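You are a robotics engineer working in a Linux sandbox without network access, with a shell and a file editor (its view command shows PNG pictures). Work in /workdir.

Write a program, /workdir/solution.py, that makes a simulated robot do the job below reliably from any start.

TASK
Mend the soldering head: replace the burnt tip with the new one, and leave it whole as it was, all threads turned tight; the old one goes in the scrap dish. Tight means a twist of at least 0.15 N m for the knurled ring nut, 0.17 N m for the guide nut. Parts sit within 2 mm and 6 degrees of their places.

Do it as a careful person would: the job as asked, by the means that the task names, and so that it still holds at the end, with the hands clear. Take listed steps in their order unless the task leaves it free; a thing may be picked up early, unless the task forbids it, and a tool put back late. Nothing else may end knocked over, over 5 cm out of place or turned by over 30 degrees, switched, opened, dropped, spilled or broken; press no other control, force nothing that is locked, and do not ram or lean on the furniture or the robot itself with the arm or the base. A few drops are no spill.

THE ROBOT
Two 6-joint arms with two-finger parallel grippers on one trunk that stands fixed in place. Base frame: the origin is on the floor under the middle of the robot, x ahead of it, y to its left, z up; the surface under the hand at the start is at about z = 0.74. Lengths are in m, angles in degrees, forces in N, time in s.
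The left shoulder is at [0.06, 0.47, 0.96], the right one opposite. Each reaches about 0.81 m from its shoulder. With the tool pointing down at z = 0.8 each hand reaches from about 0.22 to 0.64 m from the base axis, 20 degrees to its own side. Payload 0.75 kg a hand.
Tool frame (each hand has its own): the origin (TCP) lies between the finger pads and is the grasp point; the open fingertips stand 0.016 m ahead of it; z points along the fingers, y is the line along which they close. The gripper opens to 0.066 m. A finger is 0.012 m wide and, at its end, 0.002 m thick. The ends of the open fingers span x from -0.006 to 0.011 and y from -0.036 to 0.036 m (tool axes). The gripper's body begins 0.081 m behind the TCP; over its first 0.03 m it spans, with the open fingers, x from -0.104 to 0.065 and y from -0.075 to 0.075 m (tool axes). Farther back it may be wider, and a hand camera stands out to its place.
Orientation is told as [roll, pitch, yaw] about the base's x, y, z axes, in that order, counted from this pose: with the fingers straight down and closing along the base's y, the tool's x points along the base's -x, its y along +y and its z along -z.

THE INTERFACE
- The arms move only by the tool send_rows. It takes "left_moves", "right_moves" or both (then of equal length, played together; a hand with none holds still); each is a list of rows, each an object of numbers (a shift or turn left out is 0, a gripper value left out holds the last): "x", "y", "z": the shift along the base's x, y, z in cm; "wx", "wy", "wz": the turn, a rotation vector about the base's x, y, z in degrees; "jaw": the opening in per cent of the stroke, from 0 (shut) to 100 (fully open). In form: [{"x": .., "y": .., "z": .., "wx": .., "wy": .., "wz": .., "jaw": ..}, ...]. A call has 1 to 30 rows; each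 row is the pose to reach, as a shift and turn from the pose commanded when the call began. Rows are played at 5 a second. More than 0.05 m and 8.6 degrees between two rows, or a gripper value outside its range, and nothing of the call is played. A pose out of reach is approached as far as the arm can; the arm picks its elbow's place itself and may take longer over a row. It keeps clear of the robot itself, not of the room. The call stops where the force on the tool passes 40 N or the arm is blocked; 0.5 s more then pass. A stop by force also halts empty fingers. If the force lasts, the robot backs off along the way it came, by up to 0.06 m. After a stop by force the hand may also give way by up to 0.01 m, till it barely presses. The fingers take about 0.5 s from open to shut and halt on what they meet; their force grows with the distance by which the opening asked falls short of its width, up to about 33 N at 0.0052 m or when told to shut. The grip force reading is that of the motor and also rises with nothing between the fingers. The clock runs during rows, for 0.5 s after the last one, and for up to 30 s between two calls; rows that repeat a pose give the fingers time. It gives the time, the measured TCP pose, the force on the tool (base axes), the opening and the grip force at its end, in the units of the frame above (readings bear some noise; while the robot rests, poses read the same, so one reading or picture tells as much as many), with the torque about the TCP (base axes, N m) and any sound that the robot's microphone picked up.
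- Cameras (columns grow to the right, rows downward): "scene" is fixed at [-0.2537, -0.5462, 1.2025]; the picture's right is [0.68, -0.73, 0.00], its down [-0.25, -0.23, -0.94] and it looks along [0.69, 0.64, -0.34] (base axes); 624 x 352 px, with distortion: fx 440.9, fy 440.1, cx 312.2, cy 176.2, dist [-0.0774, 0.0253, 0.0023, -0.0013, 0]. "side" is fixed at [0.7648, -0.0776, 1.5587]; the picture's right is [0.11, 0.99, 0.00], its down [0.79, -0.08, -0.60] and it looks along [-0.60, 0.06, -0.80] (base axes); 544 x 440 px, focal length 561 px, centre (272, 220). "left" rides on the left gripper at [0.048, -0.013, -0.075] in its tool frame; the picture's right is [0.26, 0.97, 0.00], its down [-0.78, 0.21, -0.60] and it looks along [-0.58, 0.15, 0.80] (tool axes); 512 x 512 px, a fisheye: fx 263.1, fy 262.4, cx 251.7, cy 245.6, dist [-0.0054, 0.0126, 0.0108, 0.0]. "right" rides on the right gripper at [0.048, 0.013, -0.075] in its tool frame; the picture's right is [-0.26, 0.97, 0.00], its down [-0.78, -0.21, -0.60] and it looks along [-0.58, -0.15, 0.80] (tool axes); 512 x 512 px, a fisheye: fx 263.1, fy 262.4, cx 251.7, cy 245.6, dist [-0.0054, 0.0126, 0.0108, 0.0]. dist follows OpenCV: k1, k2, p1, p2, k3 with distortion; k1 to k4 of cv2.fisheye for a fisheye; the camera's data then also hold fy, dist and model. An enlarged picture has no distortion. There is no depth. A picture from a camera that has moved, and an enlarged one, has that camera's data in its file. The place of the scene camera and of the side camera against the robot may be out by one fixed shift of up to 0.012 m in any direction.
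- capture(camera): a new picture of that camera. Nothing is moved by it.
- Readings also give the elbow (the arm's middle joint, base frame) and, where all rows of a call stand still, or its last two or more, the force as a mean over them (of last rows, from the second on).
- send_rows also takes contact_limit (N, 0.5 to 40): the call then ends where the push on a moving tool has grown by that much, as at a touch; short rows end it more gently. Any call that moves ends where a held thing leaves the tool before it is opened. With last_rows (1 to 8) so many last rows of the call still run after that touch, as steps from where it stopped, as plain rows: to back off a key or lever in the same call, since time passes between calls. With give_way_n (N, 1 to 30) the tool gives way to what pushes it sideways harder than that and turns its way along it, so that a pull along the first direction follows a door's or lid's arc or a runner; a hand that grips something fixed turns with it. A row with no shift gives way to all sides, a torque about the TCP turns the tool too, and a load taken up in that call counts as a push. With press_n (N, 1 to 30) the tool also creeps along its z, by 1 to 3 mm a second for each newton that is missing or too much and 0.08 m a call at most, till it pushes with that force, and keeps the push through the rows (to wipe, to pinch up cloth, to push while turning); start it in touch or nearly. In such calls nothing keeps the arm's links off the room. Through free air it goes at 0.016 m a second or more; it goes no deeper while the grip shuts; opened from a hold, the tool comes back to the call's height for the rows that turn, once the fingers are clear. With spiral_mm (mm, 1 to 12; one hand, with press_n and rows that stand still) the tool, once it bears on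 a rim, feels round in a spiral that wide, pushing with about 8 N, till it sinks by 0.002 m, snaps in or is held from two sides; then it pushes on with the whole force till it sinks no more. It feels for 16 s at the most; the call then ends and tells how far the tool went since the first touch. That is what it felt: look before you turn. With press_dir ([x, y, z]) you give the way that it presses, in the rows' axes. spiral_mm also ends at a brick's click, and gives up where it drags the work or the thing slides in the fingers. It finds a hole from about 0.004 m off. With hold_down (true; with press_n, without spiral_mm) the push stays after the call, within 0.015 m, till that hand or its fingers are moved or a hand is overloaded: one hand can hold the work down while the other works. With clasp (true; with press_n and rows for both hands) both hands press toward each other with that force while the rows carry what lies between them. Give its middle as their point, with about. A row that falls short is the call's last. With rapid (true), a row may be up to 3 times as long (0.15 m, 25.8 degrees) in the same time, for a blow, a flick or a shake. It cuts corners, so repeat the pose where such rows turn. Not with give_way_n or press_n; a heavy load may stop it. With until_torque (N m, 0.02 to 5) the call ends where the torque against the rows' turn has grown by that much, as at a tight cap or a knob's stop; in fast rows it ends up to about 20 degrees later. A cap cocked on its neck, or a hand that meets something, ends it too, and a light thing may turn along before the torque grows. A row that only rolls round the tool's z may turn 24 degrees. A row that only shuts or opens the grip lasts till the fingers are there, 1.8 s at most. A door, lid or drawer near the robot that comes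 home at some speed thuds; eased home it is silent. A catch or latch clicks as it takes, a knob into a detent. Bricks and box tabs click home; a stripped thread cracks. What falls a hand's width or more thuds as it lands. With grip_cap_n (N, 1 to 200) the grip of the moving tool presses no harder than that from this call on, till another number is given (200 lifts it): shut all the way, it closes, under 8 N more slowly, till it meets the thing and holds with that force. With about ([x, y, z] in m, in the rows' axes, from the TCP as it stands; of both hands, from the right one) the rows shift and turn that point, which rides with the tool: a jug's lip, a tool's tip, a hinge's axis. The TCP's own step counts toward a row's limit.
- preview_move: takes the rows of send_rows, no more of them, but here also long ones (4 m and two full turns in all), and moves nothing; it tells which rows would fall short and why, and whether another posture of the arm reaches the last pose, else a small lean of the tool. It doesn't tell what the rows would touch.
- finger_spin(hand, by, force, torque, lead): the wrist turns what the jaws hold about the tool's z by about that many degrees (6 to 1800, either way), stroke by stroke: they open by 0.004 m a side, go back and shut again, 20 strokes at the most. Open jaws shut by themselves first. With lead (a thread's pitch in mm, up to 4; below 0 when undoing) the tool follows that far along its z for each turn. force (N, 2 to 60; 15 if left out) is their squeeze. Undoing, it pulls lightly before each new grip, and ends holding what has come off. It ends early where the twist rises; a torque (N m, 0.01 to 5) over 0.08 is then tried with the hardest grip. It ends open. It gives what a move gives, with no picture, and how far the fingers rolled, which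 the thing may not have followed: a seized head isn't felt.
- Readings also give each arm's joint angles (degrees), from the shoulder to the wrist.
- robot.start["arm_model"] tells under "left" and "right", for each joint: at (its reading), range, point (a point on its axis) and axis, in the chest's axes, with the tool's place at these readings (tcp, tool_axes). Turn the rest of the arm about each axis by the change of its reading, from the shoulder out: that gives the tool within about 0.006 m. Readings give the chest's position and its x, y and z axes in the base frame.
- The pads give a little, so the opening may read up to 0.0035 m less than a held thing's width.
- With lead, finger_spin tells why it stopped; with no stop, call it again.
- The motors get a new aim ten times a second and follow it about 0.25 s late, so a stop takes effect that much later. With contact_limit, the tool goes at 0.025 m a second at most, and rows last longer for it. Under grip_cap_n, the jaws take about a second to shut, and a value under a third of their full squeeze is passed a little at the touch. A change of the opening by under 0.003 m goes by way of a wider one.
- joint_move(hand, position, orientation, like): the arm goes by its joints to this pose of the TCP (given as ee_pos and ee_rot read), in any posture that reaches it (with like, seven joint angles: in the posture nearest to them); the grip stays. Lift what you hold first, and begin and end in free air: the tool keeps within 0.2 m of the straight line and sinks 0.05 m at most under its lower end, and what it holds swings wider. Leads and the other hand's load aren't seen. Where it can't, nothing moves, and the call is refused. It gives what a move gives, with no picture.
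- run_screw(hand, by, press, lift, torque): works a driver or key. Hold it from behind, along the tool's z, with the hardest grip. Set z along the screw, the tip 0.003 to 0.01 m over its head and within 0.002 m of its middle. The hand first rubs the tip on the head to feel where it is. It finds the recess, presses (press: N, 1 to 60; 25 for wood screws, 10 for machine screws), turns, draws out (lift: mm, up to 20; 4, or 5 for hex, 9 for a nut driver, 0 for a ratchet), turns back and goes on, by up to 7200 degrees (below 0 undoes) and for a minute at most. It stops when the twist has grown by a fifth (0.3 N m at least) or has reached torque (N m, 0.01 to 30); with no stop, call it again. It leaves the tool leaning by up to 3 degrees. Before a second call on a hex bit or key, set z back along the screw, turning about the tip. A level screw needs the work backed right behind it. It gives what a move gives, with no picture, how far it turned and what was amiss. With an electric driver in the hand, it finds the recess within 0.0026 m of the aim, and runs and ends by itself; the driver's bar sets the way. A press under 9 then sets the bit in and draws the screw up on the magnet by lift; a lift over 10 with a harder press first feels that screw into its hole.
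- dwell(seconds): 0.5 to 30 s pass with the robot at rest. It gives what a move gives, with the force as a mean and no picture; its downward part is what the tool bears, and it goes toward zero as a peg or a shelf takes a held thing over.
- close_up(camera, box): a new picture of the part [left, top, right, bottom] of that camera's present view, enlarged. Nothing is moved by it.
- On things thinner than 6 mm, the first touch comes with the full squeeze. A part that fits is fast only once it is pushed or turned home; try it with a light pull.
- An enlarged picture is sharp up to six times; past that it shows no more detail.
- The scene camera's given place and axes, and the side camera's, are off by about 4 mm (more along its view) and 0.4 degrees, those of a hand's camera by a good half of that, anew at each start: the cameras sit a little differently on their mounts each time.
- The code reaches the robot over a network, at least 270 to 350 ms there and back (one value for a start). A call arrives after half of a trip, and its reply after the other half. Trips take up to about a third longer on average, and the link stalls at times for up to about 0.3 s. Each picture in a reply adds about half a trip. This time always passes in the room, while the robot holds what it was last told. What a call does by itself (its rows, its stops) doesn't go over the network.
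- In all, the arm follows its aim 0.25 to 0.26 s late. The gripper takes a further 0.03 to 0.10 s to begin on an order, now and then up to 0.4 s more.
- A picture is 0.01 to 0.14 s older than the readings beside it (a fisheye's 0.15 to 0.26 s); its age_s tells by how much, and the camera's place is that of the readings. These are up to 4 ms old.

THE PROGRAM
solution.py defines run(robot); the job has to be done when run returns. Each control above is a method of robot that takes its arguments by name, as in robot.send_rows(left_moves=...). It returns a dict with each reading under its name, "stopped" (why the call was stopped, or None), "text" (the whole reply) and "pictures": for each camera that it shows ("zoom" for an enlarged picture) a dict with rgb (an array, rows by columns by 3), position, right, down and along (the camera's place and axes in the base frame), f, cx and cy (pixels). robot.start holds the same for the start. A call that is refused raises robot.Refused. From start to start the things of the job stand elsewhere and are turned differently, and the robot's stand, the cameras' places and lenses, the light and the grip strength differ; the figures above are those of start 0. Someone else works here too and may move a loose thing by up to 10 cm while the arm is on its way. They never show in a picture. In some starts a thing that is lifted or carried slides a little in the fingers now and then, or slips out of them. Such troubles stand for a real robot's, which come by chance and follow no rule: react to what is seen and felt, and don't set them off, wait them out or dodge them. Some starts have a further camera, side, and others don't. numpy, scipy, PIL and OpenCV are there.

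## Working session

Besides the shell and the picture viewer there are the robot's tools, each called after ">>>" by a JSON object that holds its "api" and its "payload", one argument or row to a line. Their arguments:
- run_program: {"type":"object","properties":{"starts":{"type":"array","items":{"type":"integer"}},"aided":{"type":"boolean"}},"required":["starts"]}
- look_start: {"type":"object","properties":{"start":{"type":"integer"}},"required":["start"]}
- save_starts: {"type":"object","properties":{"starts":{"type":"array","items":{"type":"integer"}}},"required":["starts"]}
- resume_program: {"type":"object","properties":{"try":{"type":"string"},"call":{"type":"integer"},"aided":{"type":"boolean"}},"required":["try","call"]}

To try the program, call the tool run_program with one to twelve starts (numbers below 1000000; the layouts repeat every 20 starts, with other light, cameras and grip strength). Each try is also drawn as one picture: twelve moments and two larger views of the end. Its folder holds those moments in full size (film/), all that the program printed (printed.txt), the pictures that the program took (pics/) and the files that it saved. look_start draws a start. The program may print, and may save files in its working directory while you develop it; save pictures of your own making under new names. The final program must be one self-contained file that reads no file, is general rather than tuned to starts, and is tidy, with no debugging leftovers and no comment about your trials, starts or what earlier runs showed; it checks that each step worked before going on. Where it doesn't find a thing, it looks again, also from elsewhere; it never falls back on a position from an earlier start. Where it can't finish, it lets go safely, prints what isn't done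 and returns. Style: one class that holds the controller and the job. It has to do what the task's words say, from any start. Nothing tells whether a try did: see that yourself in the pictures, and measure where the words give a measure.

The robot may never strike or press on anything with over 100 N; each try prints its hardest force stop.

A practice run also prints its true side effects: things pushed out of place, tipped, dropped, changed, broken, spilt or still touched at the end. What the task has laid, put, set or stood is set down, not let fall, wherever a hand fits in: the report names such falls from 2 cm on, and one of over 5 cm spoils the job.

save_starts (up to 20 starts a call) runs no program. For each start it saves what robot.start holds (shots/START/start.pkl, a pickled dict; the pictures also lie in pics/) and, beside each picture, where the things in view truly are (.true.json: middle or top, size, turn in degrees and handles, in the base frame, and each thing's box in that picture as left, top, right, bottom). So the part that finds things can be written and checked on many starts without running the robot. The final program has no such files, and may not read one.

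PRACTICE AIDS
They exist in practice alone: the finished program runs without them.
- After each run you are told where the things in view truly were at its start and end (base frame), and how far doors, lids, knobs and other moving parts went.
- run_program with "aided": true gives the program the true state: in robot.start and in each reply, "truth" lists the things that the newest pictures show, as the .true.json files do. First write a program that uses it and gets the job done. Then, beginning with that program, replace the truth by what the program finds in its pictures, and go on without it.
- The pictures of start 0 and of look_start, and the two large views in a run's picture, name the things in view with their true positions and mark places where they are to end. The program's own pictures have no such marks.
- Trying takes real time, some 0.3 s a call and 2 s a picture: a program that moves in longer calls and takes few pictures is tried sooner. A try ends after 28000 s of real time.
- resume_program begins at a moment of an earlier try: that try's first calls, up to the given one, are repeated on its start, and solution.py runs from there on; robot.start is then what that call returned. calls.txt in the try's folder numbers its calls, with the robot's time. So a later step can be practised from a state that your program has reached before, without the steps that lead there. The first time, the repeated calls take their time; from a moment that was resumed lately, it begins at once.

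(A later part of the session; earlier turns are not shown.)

```bash
cd /workdir; cat mockf.py; cat chaos.py; cat build.py; cat src/main.py; sed -n 1,75p src/geom.py; grep -n "def " src/geom.py src/kin.py
```

```text
import sys,pickle,json,time,os
os.makedirs('/tmp/mock',exist_ok=True);src=open('solution.py').read();os.chdir('/tmp/mock')
exec(src)
def truth(k):
    t={}
    for c in ('left','right','scene'):
        for x in json.load(open(f'/workdir/shots/{k}/pics/000_{c}.true.json'))['things']:
            if 'centre' in x:t[x['name']]=x
    return t
class Mock:
    class Refused(Exception):pass
    def __init__(s,k):
        s.start=pickle.load(open(f'/workdir/shots/{k}/start.pkl','rb'));s.t=0;s.q={};s.ch={};s.gap={};s.M={};s.m={};s.turn=0;s.worst=(99,None)
        for n in('left','right'):
            s.ch[n]=chain_of(s.start['arm_model'][n],np.array(s.start['chest position'])*1000);s.q[n]=s.ch[n].at.copy();s.gap[n]=66;s.M[n]=0;s.m[n]=s.ch[n].at.copy()
    def reply(s,stop=None):
        r=dict(t=s.t,text='',stopped=stop)
        for n in s.q:
            q=s.m[n]=np.clip(s.m[n],s.q[n]-LAGS[1],s.q[n]-LAGS[0]);p=forward(s.ch[n],q);j=np.zeros(7);j[s.ch[n].moving]=q
            r.update({n+'_ee_pos':p[:3,3]/1000,n+'_ee_rot':Rotation.from_matrix(p[:3,:3]@pointing(0)).as_euler('xyz',degrees=True),n+'_joint angles':j,n+'_finger_gap':s.gap[n]/1000,n+'_contact_force':np.zeros(3),n+'_wrist_torque':-s.M[n]*p[:3,2]})
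        return r
    def send_rows(s,left_moves=None,right_moves=None,**o):
        n='left' if left_moves else 'right';rows=left_moves or right_moves;assert 1<=len(rows)<=30
        p=forward(s.ch[n],s.q[n]);last=p;J=s.job;arm=J.arms[n=='right']
        for r in rows:
            g=about(p[:3,3],[r['wx'],r['wy'],r['wz']],[r['x']*10,r['y']*10,r['z']*10])@p
            d=difference(last,g);pure=np.linalg.norm(d[:3])<0.5
            assert np.linalg.norm(d[:3])<=50 and np.linalg.norm(d[3:])<=(24 if pure else 8.6),d
            last=g;q,m=solve(s.ch[n],g,s.q[n]);s.t+=0.2
            if m>0.5:print('   short',s.job.robot.n,m)
            dq=q[5]-s.q[n][5];s.q[n]=q;s.m[n]=np.clip(s.m[n],q-LAGS[1],q-LAGS[0])
            if 'jaw' in r:
                w=J.where(arm)[:3,3];near=min([p_ for p_ in J.parts if p_ is not J.old_tip or J.now!='x'],key=lambda p_:np.linalg.norm(apply(J.where(p_),p_.hold)-apply(J.hand(arm,s.m[n]),(3,0,8))))
                s.gap[n]=max(r['jaw']*.66,(arm.load or near).width)
            if s.gap[n]<24.5 and 'tighten' in J.now:
                s.turn+=abs(dq);s.M[n]=max(0,(s.turn-2160)*0.01)
                if 'until_torque' in o and s.M[n]>0.1:s.turn=2170;return s.reply('twist')
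            else:s.M[n]=0
            J.check(arm,s.m[n],s.gap[n])
        s.t+=0.8;return s.reply()
    def joint_move(s,hand,position,orientation,like):
        s.q[hand]=np.array(like)[s.ch[hand].moving];s.t+=2;return s.reply()
    def dwell(s,seconds):return s.reply()
class M(Dev):
    pictures=False;now=''
    def mark(s,n):pass
    def attempt(s,name,step):
        s.now=name;s.robot.r.turn=0;s.least=(99,'');s.maxq=np.zeros(6);n=s.robot.n;s.plans=[];t=time.process_time();ok=super().attempt(name,step)
        if VERB or s.least[0]<0.3 or 'tip' in name:print(f'  {name:38s} calls {s.robot.n-n:3d} clear %.1f %s'%s.least,s.plans,np.round(s.maxq),'%.0fs'%(time.process_time()-t))
        return ok
    def take(s,part,arm,grip):
        s.plans.append((arm.name,round(lean_of(grip))));super().take(part,arm,grip)
    def plan_turning(s,*a):
        r=super().plan_turning(*a);s.plans.append((r[0].name,round(lean_of(r[1]))));return r
    def check(s,arm,q,gap):
        h=s.hand(arm,q);s.maxq=np.maximum(s.maxq,np.abs(q))
        pts=apply(h,np.r_[finger_points(gap),GRIPPER_BODY])
        for th in (s.board,s.stand,s.dish,*s.parts):
            if th is arm.load or (arm.load and th.parent is arm.load) or (th in s.parts and gap<th.width+3 and np.linalg.norm(apply(s.where(th),th.hold)-apply(h,(3,0,8)))<6):continue
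            c=clearance(apply(inverse(s.where(th)),pts),th.solids).min()
            if c<s.least[0]:s.least=(c,th.name+f'@{s.robot.n}')
        c=clearance(apply(inverse(s.where(s.board)),pts),SURROUNDINGS).min()
        if c<s.least[0]:s.least=(c,f'room@{s.robot.n}')
    def survey(s):
        t=s.T;s.board.place=pose(np.array(t['burnt tip']['centre'])*[1000,1000,0]);d=t['scrap dish']
        s.dish.place=inverse(s.board.place)@pose(np.array(d['centre'])*1000-[0,0,10],d['yaw']*EZ)
    def look(s,arm):s.robot.n+=1;return None
    def inspect(s,w,p,least=0):s.robot.n+=1;return least==0
    def observe(s,*a,**k):return True
VERB=len(sys.argv)>2
class P(M):
    def take(s,part,arm,grip):
        s.hist.append(f'{arm.name[0]} L{lean_of(grip):.0f} t{lean_of(s.where(part)@grip):.0f} s{57.3*(s.where(part)@grip)[2,1]:.0f}');part.parent=arm;part.place=inverse(grip);arm.load=part
    def put(s,arm,site,spot):
        p=arm.load;s.hist.append(f'-> {site.frame.name[:5]} {np.round(spot[:2,3])} tilt{tilt_of(spot):.0f} t{lean_of(s.where(site.frame)@spot@inverse(p.place)):.0f};')
        p.parent=s.stand if site.frame is s.stand else s.board;p.place=inverse(s.where(p.parent))@s.where(site.frame)@spot;arm.load=None
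rng=np.random.default_rng(int(sys.argv[3]))
name,ri=sys.argv[1],int(sys.argv[2])
for it in range(int(sys.argv[4])):
    k=rng.integers(20);r=Mock(k);s=P(r);r.job=s;s.T=truth(k);s.survey();s.hist=[];s.plans=[]
    part=getattr(s,name)
    s.assume(s.old_tip,s.board,s.dish.place@pose((-22,0,10),92*EY),np.zeros(6)) if name=='old_tip' else 0
    for p in {'new_tip':(s.guide_nut,s.guide,s.sleeve,s.ring_nut),'old_tip':(s.guide_nut,s.guide,s.sleeve,s.ring_nut),'sleeve':(s.guide_nut,s.guide),'guide_nut':(),'guide':(s.guide_nut,)}[name]:s.assume(p,s.board,pose((*p.shelf,751)),np.zeros(6))
    if name=='new_tip':s.assume(s.old_tip,s.board,s.dish.place@pose((-22,0,10),92*EY),np.zeros(6))
    if name=='old_tip':s.assume(s.ring_nut,s.sleeve,np.eye(4),np.zeros(6))
    if name=='sleeve':s.attach(s.ring_nut,s.sleeve)
    c=np.array({'new_tip':[(0,0),(50,-180)],'old_tip':[(0,0)],'sleeve':[(0,0),(-58,194)],'guide_nut':[(0,-70),(-60,145)],'guide':[(0,-70),(0,150)]}[name]);c=c[rng.integers(len(c))]
    while 1:
        xy=c+rng.normal(size=2)*55;hd=rng.uniform(0,360);pl=resting(xy,s.floor_under(xy),hd,(UPRIGHT,*part.falls)[ri])
        ends=[apply(pl,z*EZ) for z in (0,part.height)]
        if all(s.room_for(part,[e],(s.stand,s.dish,*s.parts))>4 and abs(s.floor_under(e)-s.floor_under(xy))<4 for e in ends):break
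    s.expect(part,s.board,pl,np.zeros(6));t=time.time()
    try:(s.scrap if name=='old_tip' else s.fit)(part);res='ok'
    except Trouble as e:res='FAIL '+str(e)
    print(f'L{k}',np.round(xy),round(hd),'floor',round(s.floor_under(xy)),res,'%.0fs'%(time.time()-t),*s.hist)
class Chaos(Dev):
    P=dict(lift=0.12,hover=0.22,high=0.05);MOST=4
    def __init__(s,robot):
        super().__init__(robot);s.rng=np.random.default_rng(int(abs(robot.start['left_ee_pos'][0]*1e4+robot.start['right_ee_pos'][1]*1e7))+SEED);s.drops=0
    def maybe(s,arm,phase):
        if arm.load and s.drops<s.MOST and s.rng.random()<s.P[phase]:
            s.drops+=1;p=arm.load;log('DROP',s.robot.n,p.name,phase,s.est(p));print('DROP',p.name,phase);arm.load=None
            s.set_gap(arm,min(p.width+14,40));s.sense(s.robot.dwell(seconds=1));arm.load=p;s.lose(arm)
    def take(s,part,arm,grip):super().take(part,arm,grip);s.maybe(arm,'lift')
    def line_up(s,arm,goal,site):s.maybe(arm,'hover');super().line_up(arm,goal,site)
    def sweep(s,arm,goal):super().sweep(arm,goal);s.maybe(arm,'high')
SEED=1
def run(robot):
    s=Chaos(robot);s.run();s.flush()
import sys
parts=['geom','vision','kin','kit','consts','ctrl','job']
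s=''.join(open(f'/workdir/src/{p}.py').read() for p in parts)
open('/workdir/core.py','w').write(s)
if len(sys.argv)>1: s+='\n'+open('/workdir/dev.py').read()+'\n'+open(sys.argv[1]).read()
else: s+=open('/workdir/src/main.py').read()
open('/workdir/solution.py','w').write(s)


def run(robot):
    SolderingHeadRepair(robot).run()
import itertools
import math
from types import SimpleNamespace as Record

import cv2
import numpy as np
from scipy.linalg import block_diag
from scipy.spatial.transform import Rotation

# Lengths are in mm, angles in degrees unless named otherwise; a pose is a 4 x 4 matrix.
EX, EY, EZ = np.eye(3)


# ---------------------------------------------------------------- poses

def unit(v):
    return v / np.maximum(np.linalg.norm(v, axis=-1, keepdims=True), 1e-12)


def pose(place=(0, 0, 0), turn=(0, 0, 0)):
    """Pose from a position and a rotation vector (or matrix)."""
    m = np.eye(4)
    turn = np.array(turn, float)
    m[:3, :3] = turn if turn.ndim == 2 else cv2.Rodrigues(np.radians(turn))[0]
    m[:3, 3] = place
    return m


def inverse(m):
    return pose(-m[:3, :3].T @ m[:3, 3], m[:3, :3].T)


def apply(m, points):
    return np.asarray(points, float) @ m[:3, :3].T + m[:3, 3]


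def turn_of(m):
    return Rotation.from_matrix(m[:3, :3]).as_rotvec(degrees=True)


def about(point, turn, shift=(0, 0, 0)):
    """Turn about a point, then shift."""
    m = pose(turn=turn)
    m[:3, 3] = np.add(point, shift) - m[:3, :3] @ np.asarray(point, float)
    return m


def difference(a, b):
    """Shift and turn that lead from pose a to pose b."""
    return np.r_[b[:3, 3] - a[:3, 3], turn_of(b @ inverse(a))]


def offset(a, b, pivot):
    """Shift of the pivot and turn that lead from pose a to pose b, in a's own axes."""
    step = inverse(a) @ b
    return np.r_[apply(step, pivot) - pivot, turn_of(step)]


def adjoint(m):
    """Turns a small shift and turn, told in the axes of a pose, into those of its parent."""
    axes = m[:3, :3]
    return np.block([[axes, np.radians(np.cross(m[:3, 3], axes.T).T)], [np.zeros((3, 3)), axes]])


def stepped(place, steps, pivot):
    """Copies of a pose, each shifted and turned about the pivot by one of the steps (own axes)."""
    moves = np.tile(np.eye(4), (len(steps), 1, 1))
    moves[:, :3, :3] = Rotation.from_rotvec(steps[:, 3:], degrees=True).as_matrix()
    moves[:, :3, 3] = pivot + steps[:, :3] - moves[:, :3, :3] @ pivot
    return place @ moves


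def spun(place, angles=range(0, 360, 15)):
    """Copies of a pose, turned about its own z axis."""
    return [place @ pose(turn=angle * EZ) for angle in angles]
src/geom.py:16:def unit(v):
src/geom.py:20:def pose(place=(0, 0, 0), turn=(0, 0, 0)):
src/geom.py:29:def inverse(m):
src/geom.py:33:def apply(m, points):
src/geom.py:37:def turn_of(m):
src/geom.py:41:def about(point, turn, shift=(0, 0, 0)):
src/geom.py:48:def difference(a, b):
src/geom.py:53:def offset(a, b, pivot):
src/geom.py:59:def adjoint(m):
src/geom.py:65:def stepped(place, steps, pivot):
src/geom.py:73:def spun(place, angles=range(0, 360, 15)):
src/geom.py:78:def raised(place, lift):
src/geom.py:82:def between(a, b, share):
src/geom.py:87:def eased(count):
src/geom.py:93:def swing(a, b):
src/geom.py:99:def lean_of(m):
src/geom.py:104:def tilt_of(m):
src/geom.py:109:def bearing(v):
src/geom.py:113:def heading_of(m):
src/geom.py:117:def wrap(angle):
src/geom.py:123:def box(x, y, z, bevel=0.0, top=None, creases=True):
src/geom.py:144:def lathe(profile, rims=(), at=(0, 0, 0), axis=EZ):
src/geom.py:150:def rod(a, b, radius):
src/geom.py:155:def box_lines(solid, eye):
src/geom.py:165:def lathe_lines(solid, eye):
src/geom.py:186:def lines_of(solids, eye):
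src/geom.py:198:def hidden(points, eye, solids, inset=0.12):
src/geom.py:227:def clearance(points, solids):
src/geom.py:241:def lattice(xs, ys, zs=(0,)):
src/kin.py:5:def chain_of(model, chest):
src/kin.py:14:def forward(chain, joints, slopes=False):
src/kin.py:27:def solve(chain, goal, joints):
```

```bash
cd /workdir; cat mock.py; sed -n 75,242p src/geom.py; cat src/kin.py
```

```text
import sys,pickle,json,time,os
os.system('python build.py full.py')
os.makedirs('/tmp/mock',exist_ok=True);src=open('solution.py').read();os.chdir('/tmp/mock')
exec(src)
def truth(k):
    t={}
    for c in ('left','right','scene'):
        for x in json.load(open(f'/workdir/shots/{k}/pics/000_{c}.true.json'))['things']:
            if 'centre' in x:t[x['name']]=x
    return t
class Mock:
    class Refused(Exception):pass
    def __init__(s,k):
        s.start=pickle.load(open(f'/workdir/shots/{k}/start.pkl','rb'));s.t=0;s.q={};s.ch={};s.gap={};s.M={};s.m={};s.turn=0;s.worst=(99,None)
        for n in('left','right'):
            s.ch[n]=chain_of(s.start['arm_model'][n],np.array(s.start['chest position'])*1000);s.q[n]=s.ch[n].at.copy();s.gap[n]=66;s.M[n]=0;s.m[n]=s.ch[n].at.copy()
    def reply(s,stop=None):
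        r=dict(t=s.t,text='',stopped=stop)
        for n in s.q:
            q=s.m[n]=np.clip(s.m[n],s.q[n]-LAGS[1],s.q[n]-LAGS[0]);p=forward(s.ch[n],q);j=np.zeros(7);j[s.ch[n].moving]=q
            r.update({n+'_ee_pos':p[:3,3]/1000,n+'_ee_rot':Rotation.from_matrix(p[:3,:3]@pointing(0)).as_euler('xyz',degrees=True),n+'_joint angles':j,n+'_finger_gap':s.gap[n]/1000,n+'_contact_force':np.zeros(3),n+'_wrist_torque':-s.M[n]*p[:3,2]})
        return r
    def send_rows(s,left_moves=None,right_moves=None,**o):
        n='left' if left_moves else 'right';rows=left_moves or right_moves;assert 1<=len(rows)<=30
        p=forward(s.ch[n],s.q[n]);last=p;J=s.job;arm=J.arms[n=='right']
        for r in rows:
            g=about(p[:3,3],[r['wx'],r['wy'],r['wz']],[r['x']*10,r['y']*10,r['z']*10])@p
            d=difference(last,g);pure=np.linalg.norm(d[:3])<0.5
            assert np.linalg.norm(d[:3])<=50 and np.linalg.norm(d[3:])<=(24 if pure else 8.6),d
            last=g;q,m=solve(s.ch[n],g,s.q[n]);s.t+=0.2
            if m>0.5:print('   short',s.job.robot.n,m)
            dq=q[5]-s.q[n][5];s.q[n]=q;s.m[n]=np.clip(s.m[n],q-LAGS[1],q-LAGS[0])
            if 'jaw' in r:
                w=J.where(arm)[:3,3];near=min([p_ for p_ in J.parts if p_ is not J.old_tip or J.now!='x'],key=lambda p_:np.linalg.norm(apply(J.where(p_),p_.hold)-apply(J.hand(arm,s.m[n]),(3,0,8))))
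                s.gap[n]=max(r['jaw']*.66,(arm.load or near).width)
            if s.gap[n]<24.5 and 'tighten' in J.now:
                s.turn+=abs(dq);s.M[n]=max(0,(s.turn-2160)*0.01)
                if 'until_torque' in o and s.M[n]>0.1:s.turn=2170;return s.reply('twist')
            else:s.M[n]=0
            J.check(arm,s.m[n],s.gap[n])
        s.t+=0.8;return s.reply()
    def joint_move(s,hand,position,orientation,like):
        s.q[hand]=np.array(like)[s.ch[hand].moving];s.t+=2;return s.reply()
    def dwell(s,seconds):return s.reply()
class M(Dev):
    pictures=False;now=''
    def mark(s,n):pass
    def attempt(s,name,step):
        s.now=name;s.robot.r.turn=0;s.least=(99,'');s.maxq=np.zeros(6);n=s.robot.n;s.plans=[];t=time.process_time();ok=super().attempt(name,step)
        if VERB or s.least[0]<0.3 or 'tip' in name:print(f'  {name:38s} calls {s.robot.n-n:3d} clear %.1f %s'%s.least,s.plans,np.round(s.maxq),'%.0fs'%(time.process_time()-t))
        return ok
    def take(s,part,arm,grip):
        s.plans.append((arm.name,round(lean_of(grip))));super().take(part,arm,grip)
    def plan_turning(s,*a):
        r=super().plan_turning(*a);s.plans.append((r[0].name,round(lean_of(r[1]))));return r
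    def check(s,arm,q,gap):
        h=s.hand(arm,q);s.maxq=np.maximum(s.maxq,np.abs(q))
        pts=apply(h,np.r_[finger_points(gap),GRIPPER_BODY])
        for th in (s.board,s.stand,s.dish,*s.parts):
            if th is arm.load or (arm.load and th.parent is arm.load) or (th in s.parts and gap<th.width+3 and np.linalg.norm(apply(s.where(th),th.hold)-apply(h,(3,0,8)))<6):continue
            c=clearance(apply(inverse(s.where(th)),pts),th.solids).min()
            if c<s.least[0]:s.least=(c,th.name+f'@{s.robot.n}')
        c=clearance(apply(inverse(s.where(s.board)),pts),SURROUNDINGS).min()
        if c<s.least[0]:s.least=(c,f'room@{s.robot.n}')
    def survey(s):
        t=s.T;s.board.place=pose(np.array(t['burnt tip']['centre'])*[1000,1000,0]);d=t['scrap dish']
        s.dish.place=inverse(s.board.place)@pose(np.array(d['centre'])*1000-[0,0,10],d['yaw']*EZ)
    def look(s,arm):s.robot.n+=1;return None
    def inspect(s,w,p,least=0):s.robot.n+=1;return least==0
    def observe(s,*a,**k):return True
    def look_at(s,arm,site):return s.look(arm)
VERB=len(sys.argv)>2
for k in eval(sys.argv[1]):
    r=Mock(k);s=M(r);r.job=s;s.T=truth(k);print('L',k,s.T['burnt tip']['centre'][:2],s.T['scrap dish']['centre'],s.T['scrap dish']['yaw']);s.run();print('  calls',s.robot.n,'t',round(r.t))
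    return [place @ pose(turn=angle * EZ) for angle in angles]


def raised(place, lift):
    return pose(lift * EZ) @ place


def between(a, b, share):
    way = difference(a, b) * share
    return about(a[:3, 3], way[3:], way[:3]) @ a


def eased(count):
    """Shares of a way, in about that many steps, that set off and end softly."""
    count = max(math.ceil(count), 1)
    return 0.5 - 0.5 * np.cos(np.pi * np.arange(1, count + 1) / count)


def swing(a, b):
    """Shortest turn that takes direction a to direction b."""
    axis = np.cross(unit(a), unit(b))
    return unit(axis) * math.degrees(math.atan2(np.linalg.norm(axis), unit(a) @ unit(b)))


def lean_of(m):
    """Angle between the z axis of a pose and straight down."""
    return 180 - tilt_of(m)


def tilt_of(m):
    """Angle between the z axis of a pose and straight up."""
    return math.degrees(math.acos(max(-1.0, min(m[2, 2], 1.0))))


def bearing(v):
    return math.degrees(math.atan2(v[1], v[0]))


def heading_of(m):
    return bearing(m[:3, 0])


def wrap(angle):
    return (angle + 180.0) % 360.0 - 180.0


# ---------------------------------------------------------------- solids and their outlines

def box(x, y, z, bevel=0.0, top=None, creases=True):
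    """Block with the given spans; `top` gives other x and y spans for its upper face."""
    spans = np.array([(x, y), top or (x, y)], float) + [bevel, -bevel]
    heights = (z[0] + bevel, z[1] - bevel)
    corners = np.array([[[(spans[k, 0, i], spans[k, 1, j], heights[k]) for k in (0, 1)]
                         for j in (0, 1)] for i in (0, 1)])
    faces = np.array([np.take(corners, side, axis).reshape(4, 3) for axis in range(3) for side in (0, 1)])
    normals = unit(np.cross(faces[:, 3] - faces[:, 0], faces[:, 2] - faces[:, 1]))
    normals *= np.sign(((faces[:, 0] - corners.mean((0, 1, 2))) * normals).sum(1))[:, None]
    edges, sides = [], []
    for axis in range(3):
        first, second = (k for k in range(3) if k != axis)
        for a in (0, 1):
            for b in (0, 1):
                edges.append(np.moveaxis(corners, axis, 2)[a, b])
                sides.append((2 * first + a, 2 * second + b))
    return Record(kind="box", frame=np.eye(4), normals=normals, levels=(faces[:, 0] * normals).sum(1),
                  edges=np.array(edges), sides=np.array(sides), bevel=bevel,
                  creases=creases and not bevel)


def lathe(profile, rims=(), at=(0, 0, 0), axis=EZ):
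    """Turned solid: profile and rims are (radius, height) pairs; rims are its visible circles."""
    return Record(kind="lathe", frame=pose(at, swing(EZ, np.array(axis, float))),
                  profile=np.array(profile, float).reshape(-1, 2), rims=rims)


def rod(a, b, radius):
    span = np.subtract(b, a)
    return lathe([(radius, 0), (radius, np.linalg.norm(span))], at=a, axis=span)


def box_lines(solid, eye):
    """Edges of a block that face the eye; of a rounded one only its contour."""
    facing = (solid.normals @ eye > solid.levels)[solid.sides].sum(1)
    shown = (facing == 1) | ((facing == 2) & solid.creases)
    edges = solid.edges[shown]
    out = unit(np.cross(edges[:, 1] - edges[:, 0], eye - edges[:, 0]))
    out *= np.sign((out * solid.normals[solid.sides[shown]].sum(1)).sum(1))[:, None]
    return list(edges + solid.bevel * out[:, None])


def lathe_lines(solid, eye):
    """Contour lines and rim circles of a turned solid."""
    lines = []
    reach, facing = math.hypot(eye[0], eye[1]), math.atan2(eye[1], eye[0])
    for (r0, z0), (r1, z1) in zip(solid.profile, solid.profile[1:]):
        if z1 - z0 < 0.7:
            continue
        cosine = (r0 + (r1 - r0) * (eye[2] - z0) / (z1 - z0)) / max(reach, 1e-6)
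        if abs(cosine) < 1:
            for side in (-1, 1):
                angle = facing + side * math.acos(cosine)
                c, s = math.cos(angle), math.sin(angle)
                lines.append([[r0 * c, r0 * s, z0], [r1 * c, r1 * s, z1]])
    for radius, z in solid.rims:
        angle = np.linspace(0, 2 * np.pi, 49 if radius > 4 else 25)
        radius = radius * 3 / (2 + math.cos(angle[1] / 2))
        ring = np.c_[radius * np.cos(angle), radius * np.sin(angle), np.full(len(angle), z)]
        lines.extend(np.stack([ring[:-1], ring[1:]], axis=1))
    return lines


def lines_of(solids, eye):
    """Line pieces (n x 2 x 3) that the solids show to the eye, and the solid of each."""
    lines, owner = [], []
    for index, solid in enumerate(solids):
        seen_from = apply(inverse(solid.frame), eye)
        own = (box_lines if solid.kind == "box" else lathe_lines)(solid, seen_from)
        if own:
            lines.append(apply(solid.frame, own))
            owner += [index] * len(own)
    return np.concatenate(lines), np.array(owner)


def hidden(points, eye, solids, inset=0.12):
    """Which points have a solid between themselves and the eye."""
    blocked = np.zeros(len(points), bool)
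    for solid in solids:
        back = inverse(solid.frame)
        start = apply(back, points)
        ray = apply(back, eye) - start
        ray[np.abs(ray) < 1e-9] = 1e-9
        if solid.kind == "box":
            rate = ray @ solid.normals.T + 1e-9
            t = (solid.levels + 0.55 * solid.bevel - inset - start @ solid.normals.T) / rate
            blocked |= np.where(rate < 0, t, 0).max(1).clip(0) < np.where(rate > 0, t, 1).min(1)
            continue
        for (r0, z0), (r1, z1) in zip(solid.profile, solid.profile[1:]):
            if z1 - z0 <= 2 * inset:
                continue
            t0, t1 = (z0 + inset - start[:, 2]) / ray[:, 2], (z1 - inset - start[:, 2]) / ray[:, 2]
            enter, leave = np.maximum(np.minimum(t0, t1), 0), np.minimum(np.maximum(t0, t1), 1)
            slope = (r1 - r0) / (z1 - z0)
            radius, growth = r0 - inset + slope * (start[:, 2] - z0), slope * ray[:, 2]
            a = (ray[:, :2] ** 2).sum(1) - growth ** 2
            b = (ray[:, :2] * start[:, :2]).sum(1) - radius * growth
            c = (start[:, :2] ** 2).sum(1) - radius ** 2
            nearest = np.clip(-b / np.where(np.abs(a) < 1e-9, 1e-9, a), enter, leave)
            for t in (enter, nearest, leave):
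                blocked |= (enter < leave) & (a * t * t + 2 * b * t + c < 0)
    return blocked


def clearance(points, solids):
    """Lower bound of the distance of each point from the solids."""
    least = np.full(len(points), np.inf)
    for solid in solids:
        own = apply(inverse(solid.frame), points)
        if solid.kind == "box":
            least = np.minimum(least, (own @ solid.normals.T - solid.levels).max(1) - solid.bevel)
            continue
        radius, z = np.hypot(own[:, 0], own[:, 1]), own[:, 2]
        for (r0, z0), (r1, z1) in zip(solid.profile, solid.profile[1:]):
            least = np.minimum(least, np.maximum(radius - max(r0, r1), np.maximum(z0 - z, z - z1)))
    return least


def lattice(xs, ys, zs=(0,)):
    return np.stack(np.meshgrid(xs, ys, zs), -1).reshape(-1, 3).astype(float)


# ---------------------------------------------------------------- arm geometry

def chain_of(model, chest):
    """The six moving joints of an arm, with its tool's pose at their given readings."""
    moving = [k for k, axis in enumerate(model["axis"]) if np.any(axis)]
    take = lambda name: np.array(model[name], float)[moving]
    axes = Rotation.from_matrix(np.array(model["tool_axes"]).T).as_matrix()
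    return Record(moving=moving, at=take("at"), range=take("range"), axes=unit(take("axis")),
                  points=take("point") * 1000 + chest, tool=pose(np.array(model["tcp"]) * 1000 + chest, axes))


def forward(chain, joints, slopes=False):
    """Tool pose at these joint angles; with `slopes` also its shift and turn per degree."""
    m, columns = np.eye(4), []
    for point, axis, angle in zip(chain.points, chain.axes, joints - chain.at):
        columns.append((apply(m, point), m[:3, :3] @ axis))
        m = m @ about(point, axis * angle)
    m = m @ chain.tool
    if not slopes:
        return m
    points, axes = np.array(columns).transpose(1, 0, 2)
    return m, np.c_[np.radians(np.cross(axes, m[:3, 3] - points)), axes].T


def solve(chain, goal, joints):
    """Joint angles near `joints` that bring the tool to `goal`, and what is left of the way."""
    weights = np.array([1, 1, 1, 3, 3, 3.0])
    for _ in range(40):
        tool, slopes = forward(chain, joints, True)
        miss, slopes = difference(tool, goal) * weights, slopes * weights[:, None]
        if np.linalg.norm(miss) < 0.005:
            break
        step = np.linalg.solve(slopes.T @ slopes + 0.01 * np.eye(6), slopes.T @ miss)
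        joints = joints + step * min(1.0, 15 / max(np.abs(step).max(), 1e-9))
        joints[2] = max(joints[2], STRAIGHT_ELBOW)
    return joints, np.linalg.norm(miss)


STRAIGHT_ELBOW = 14.0
```

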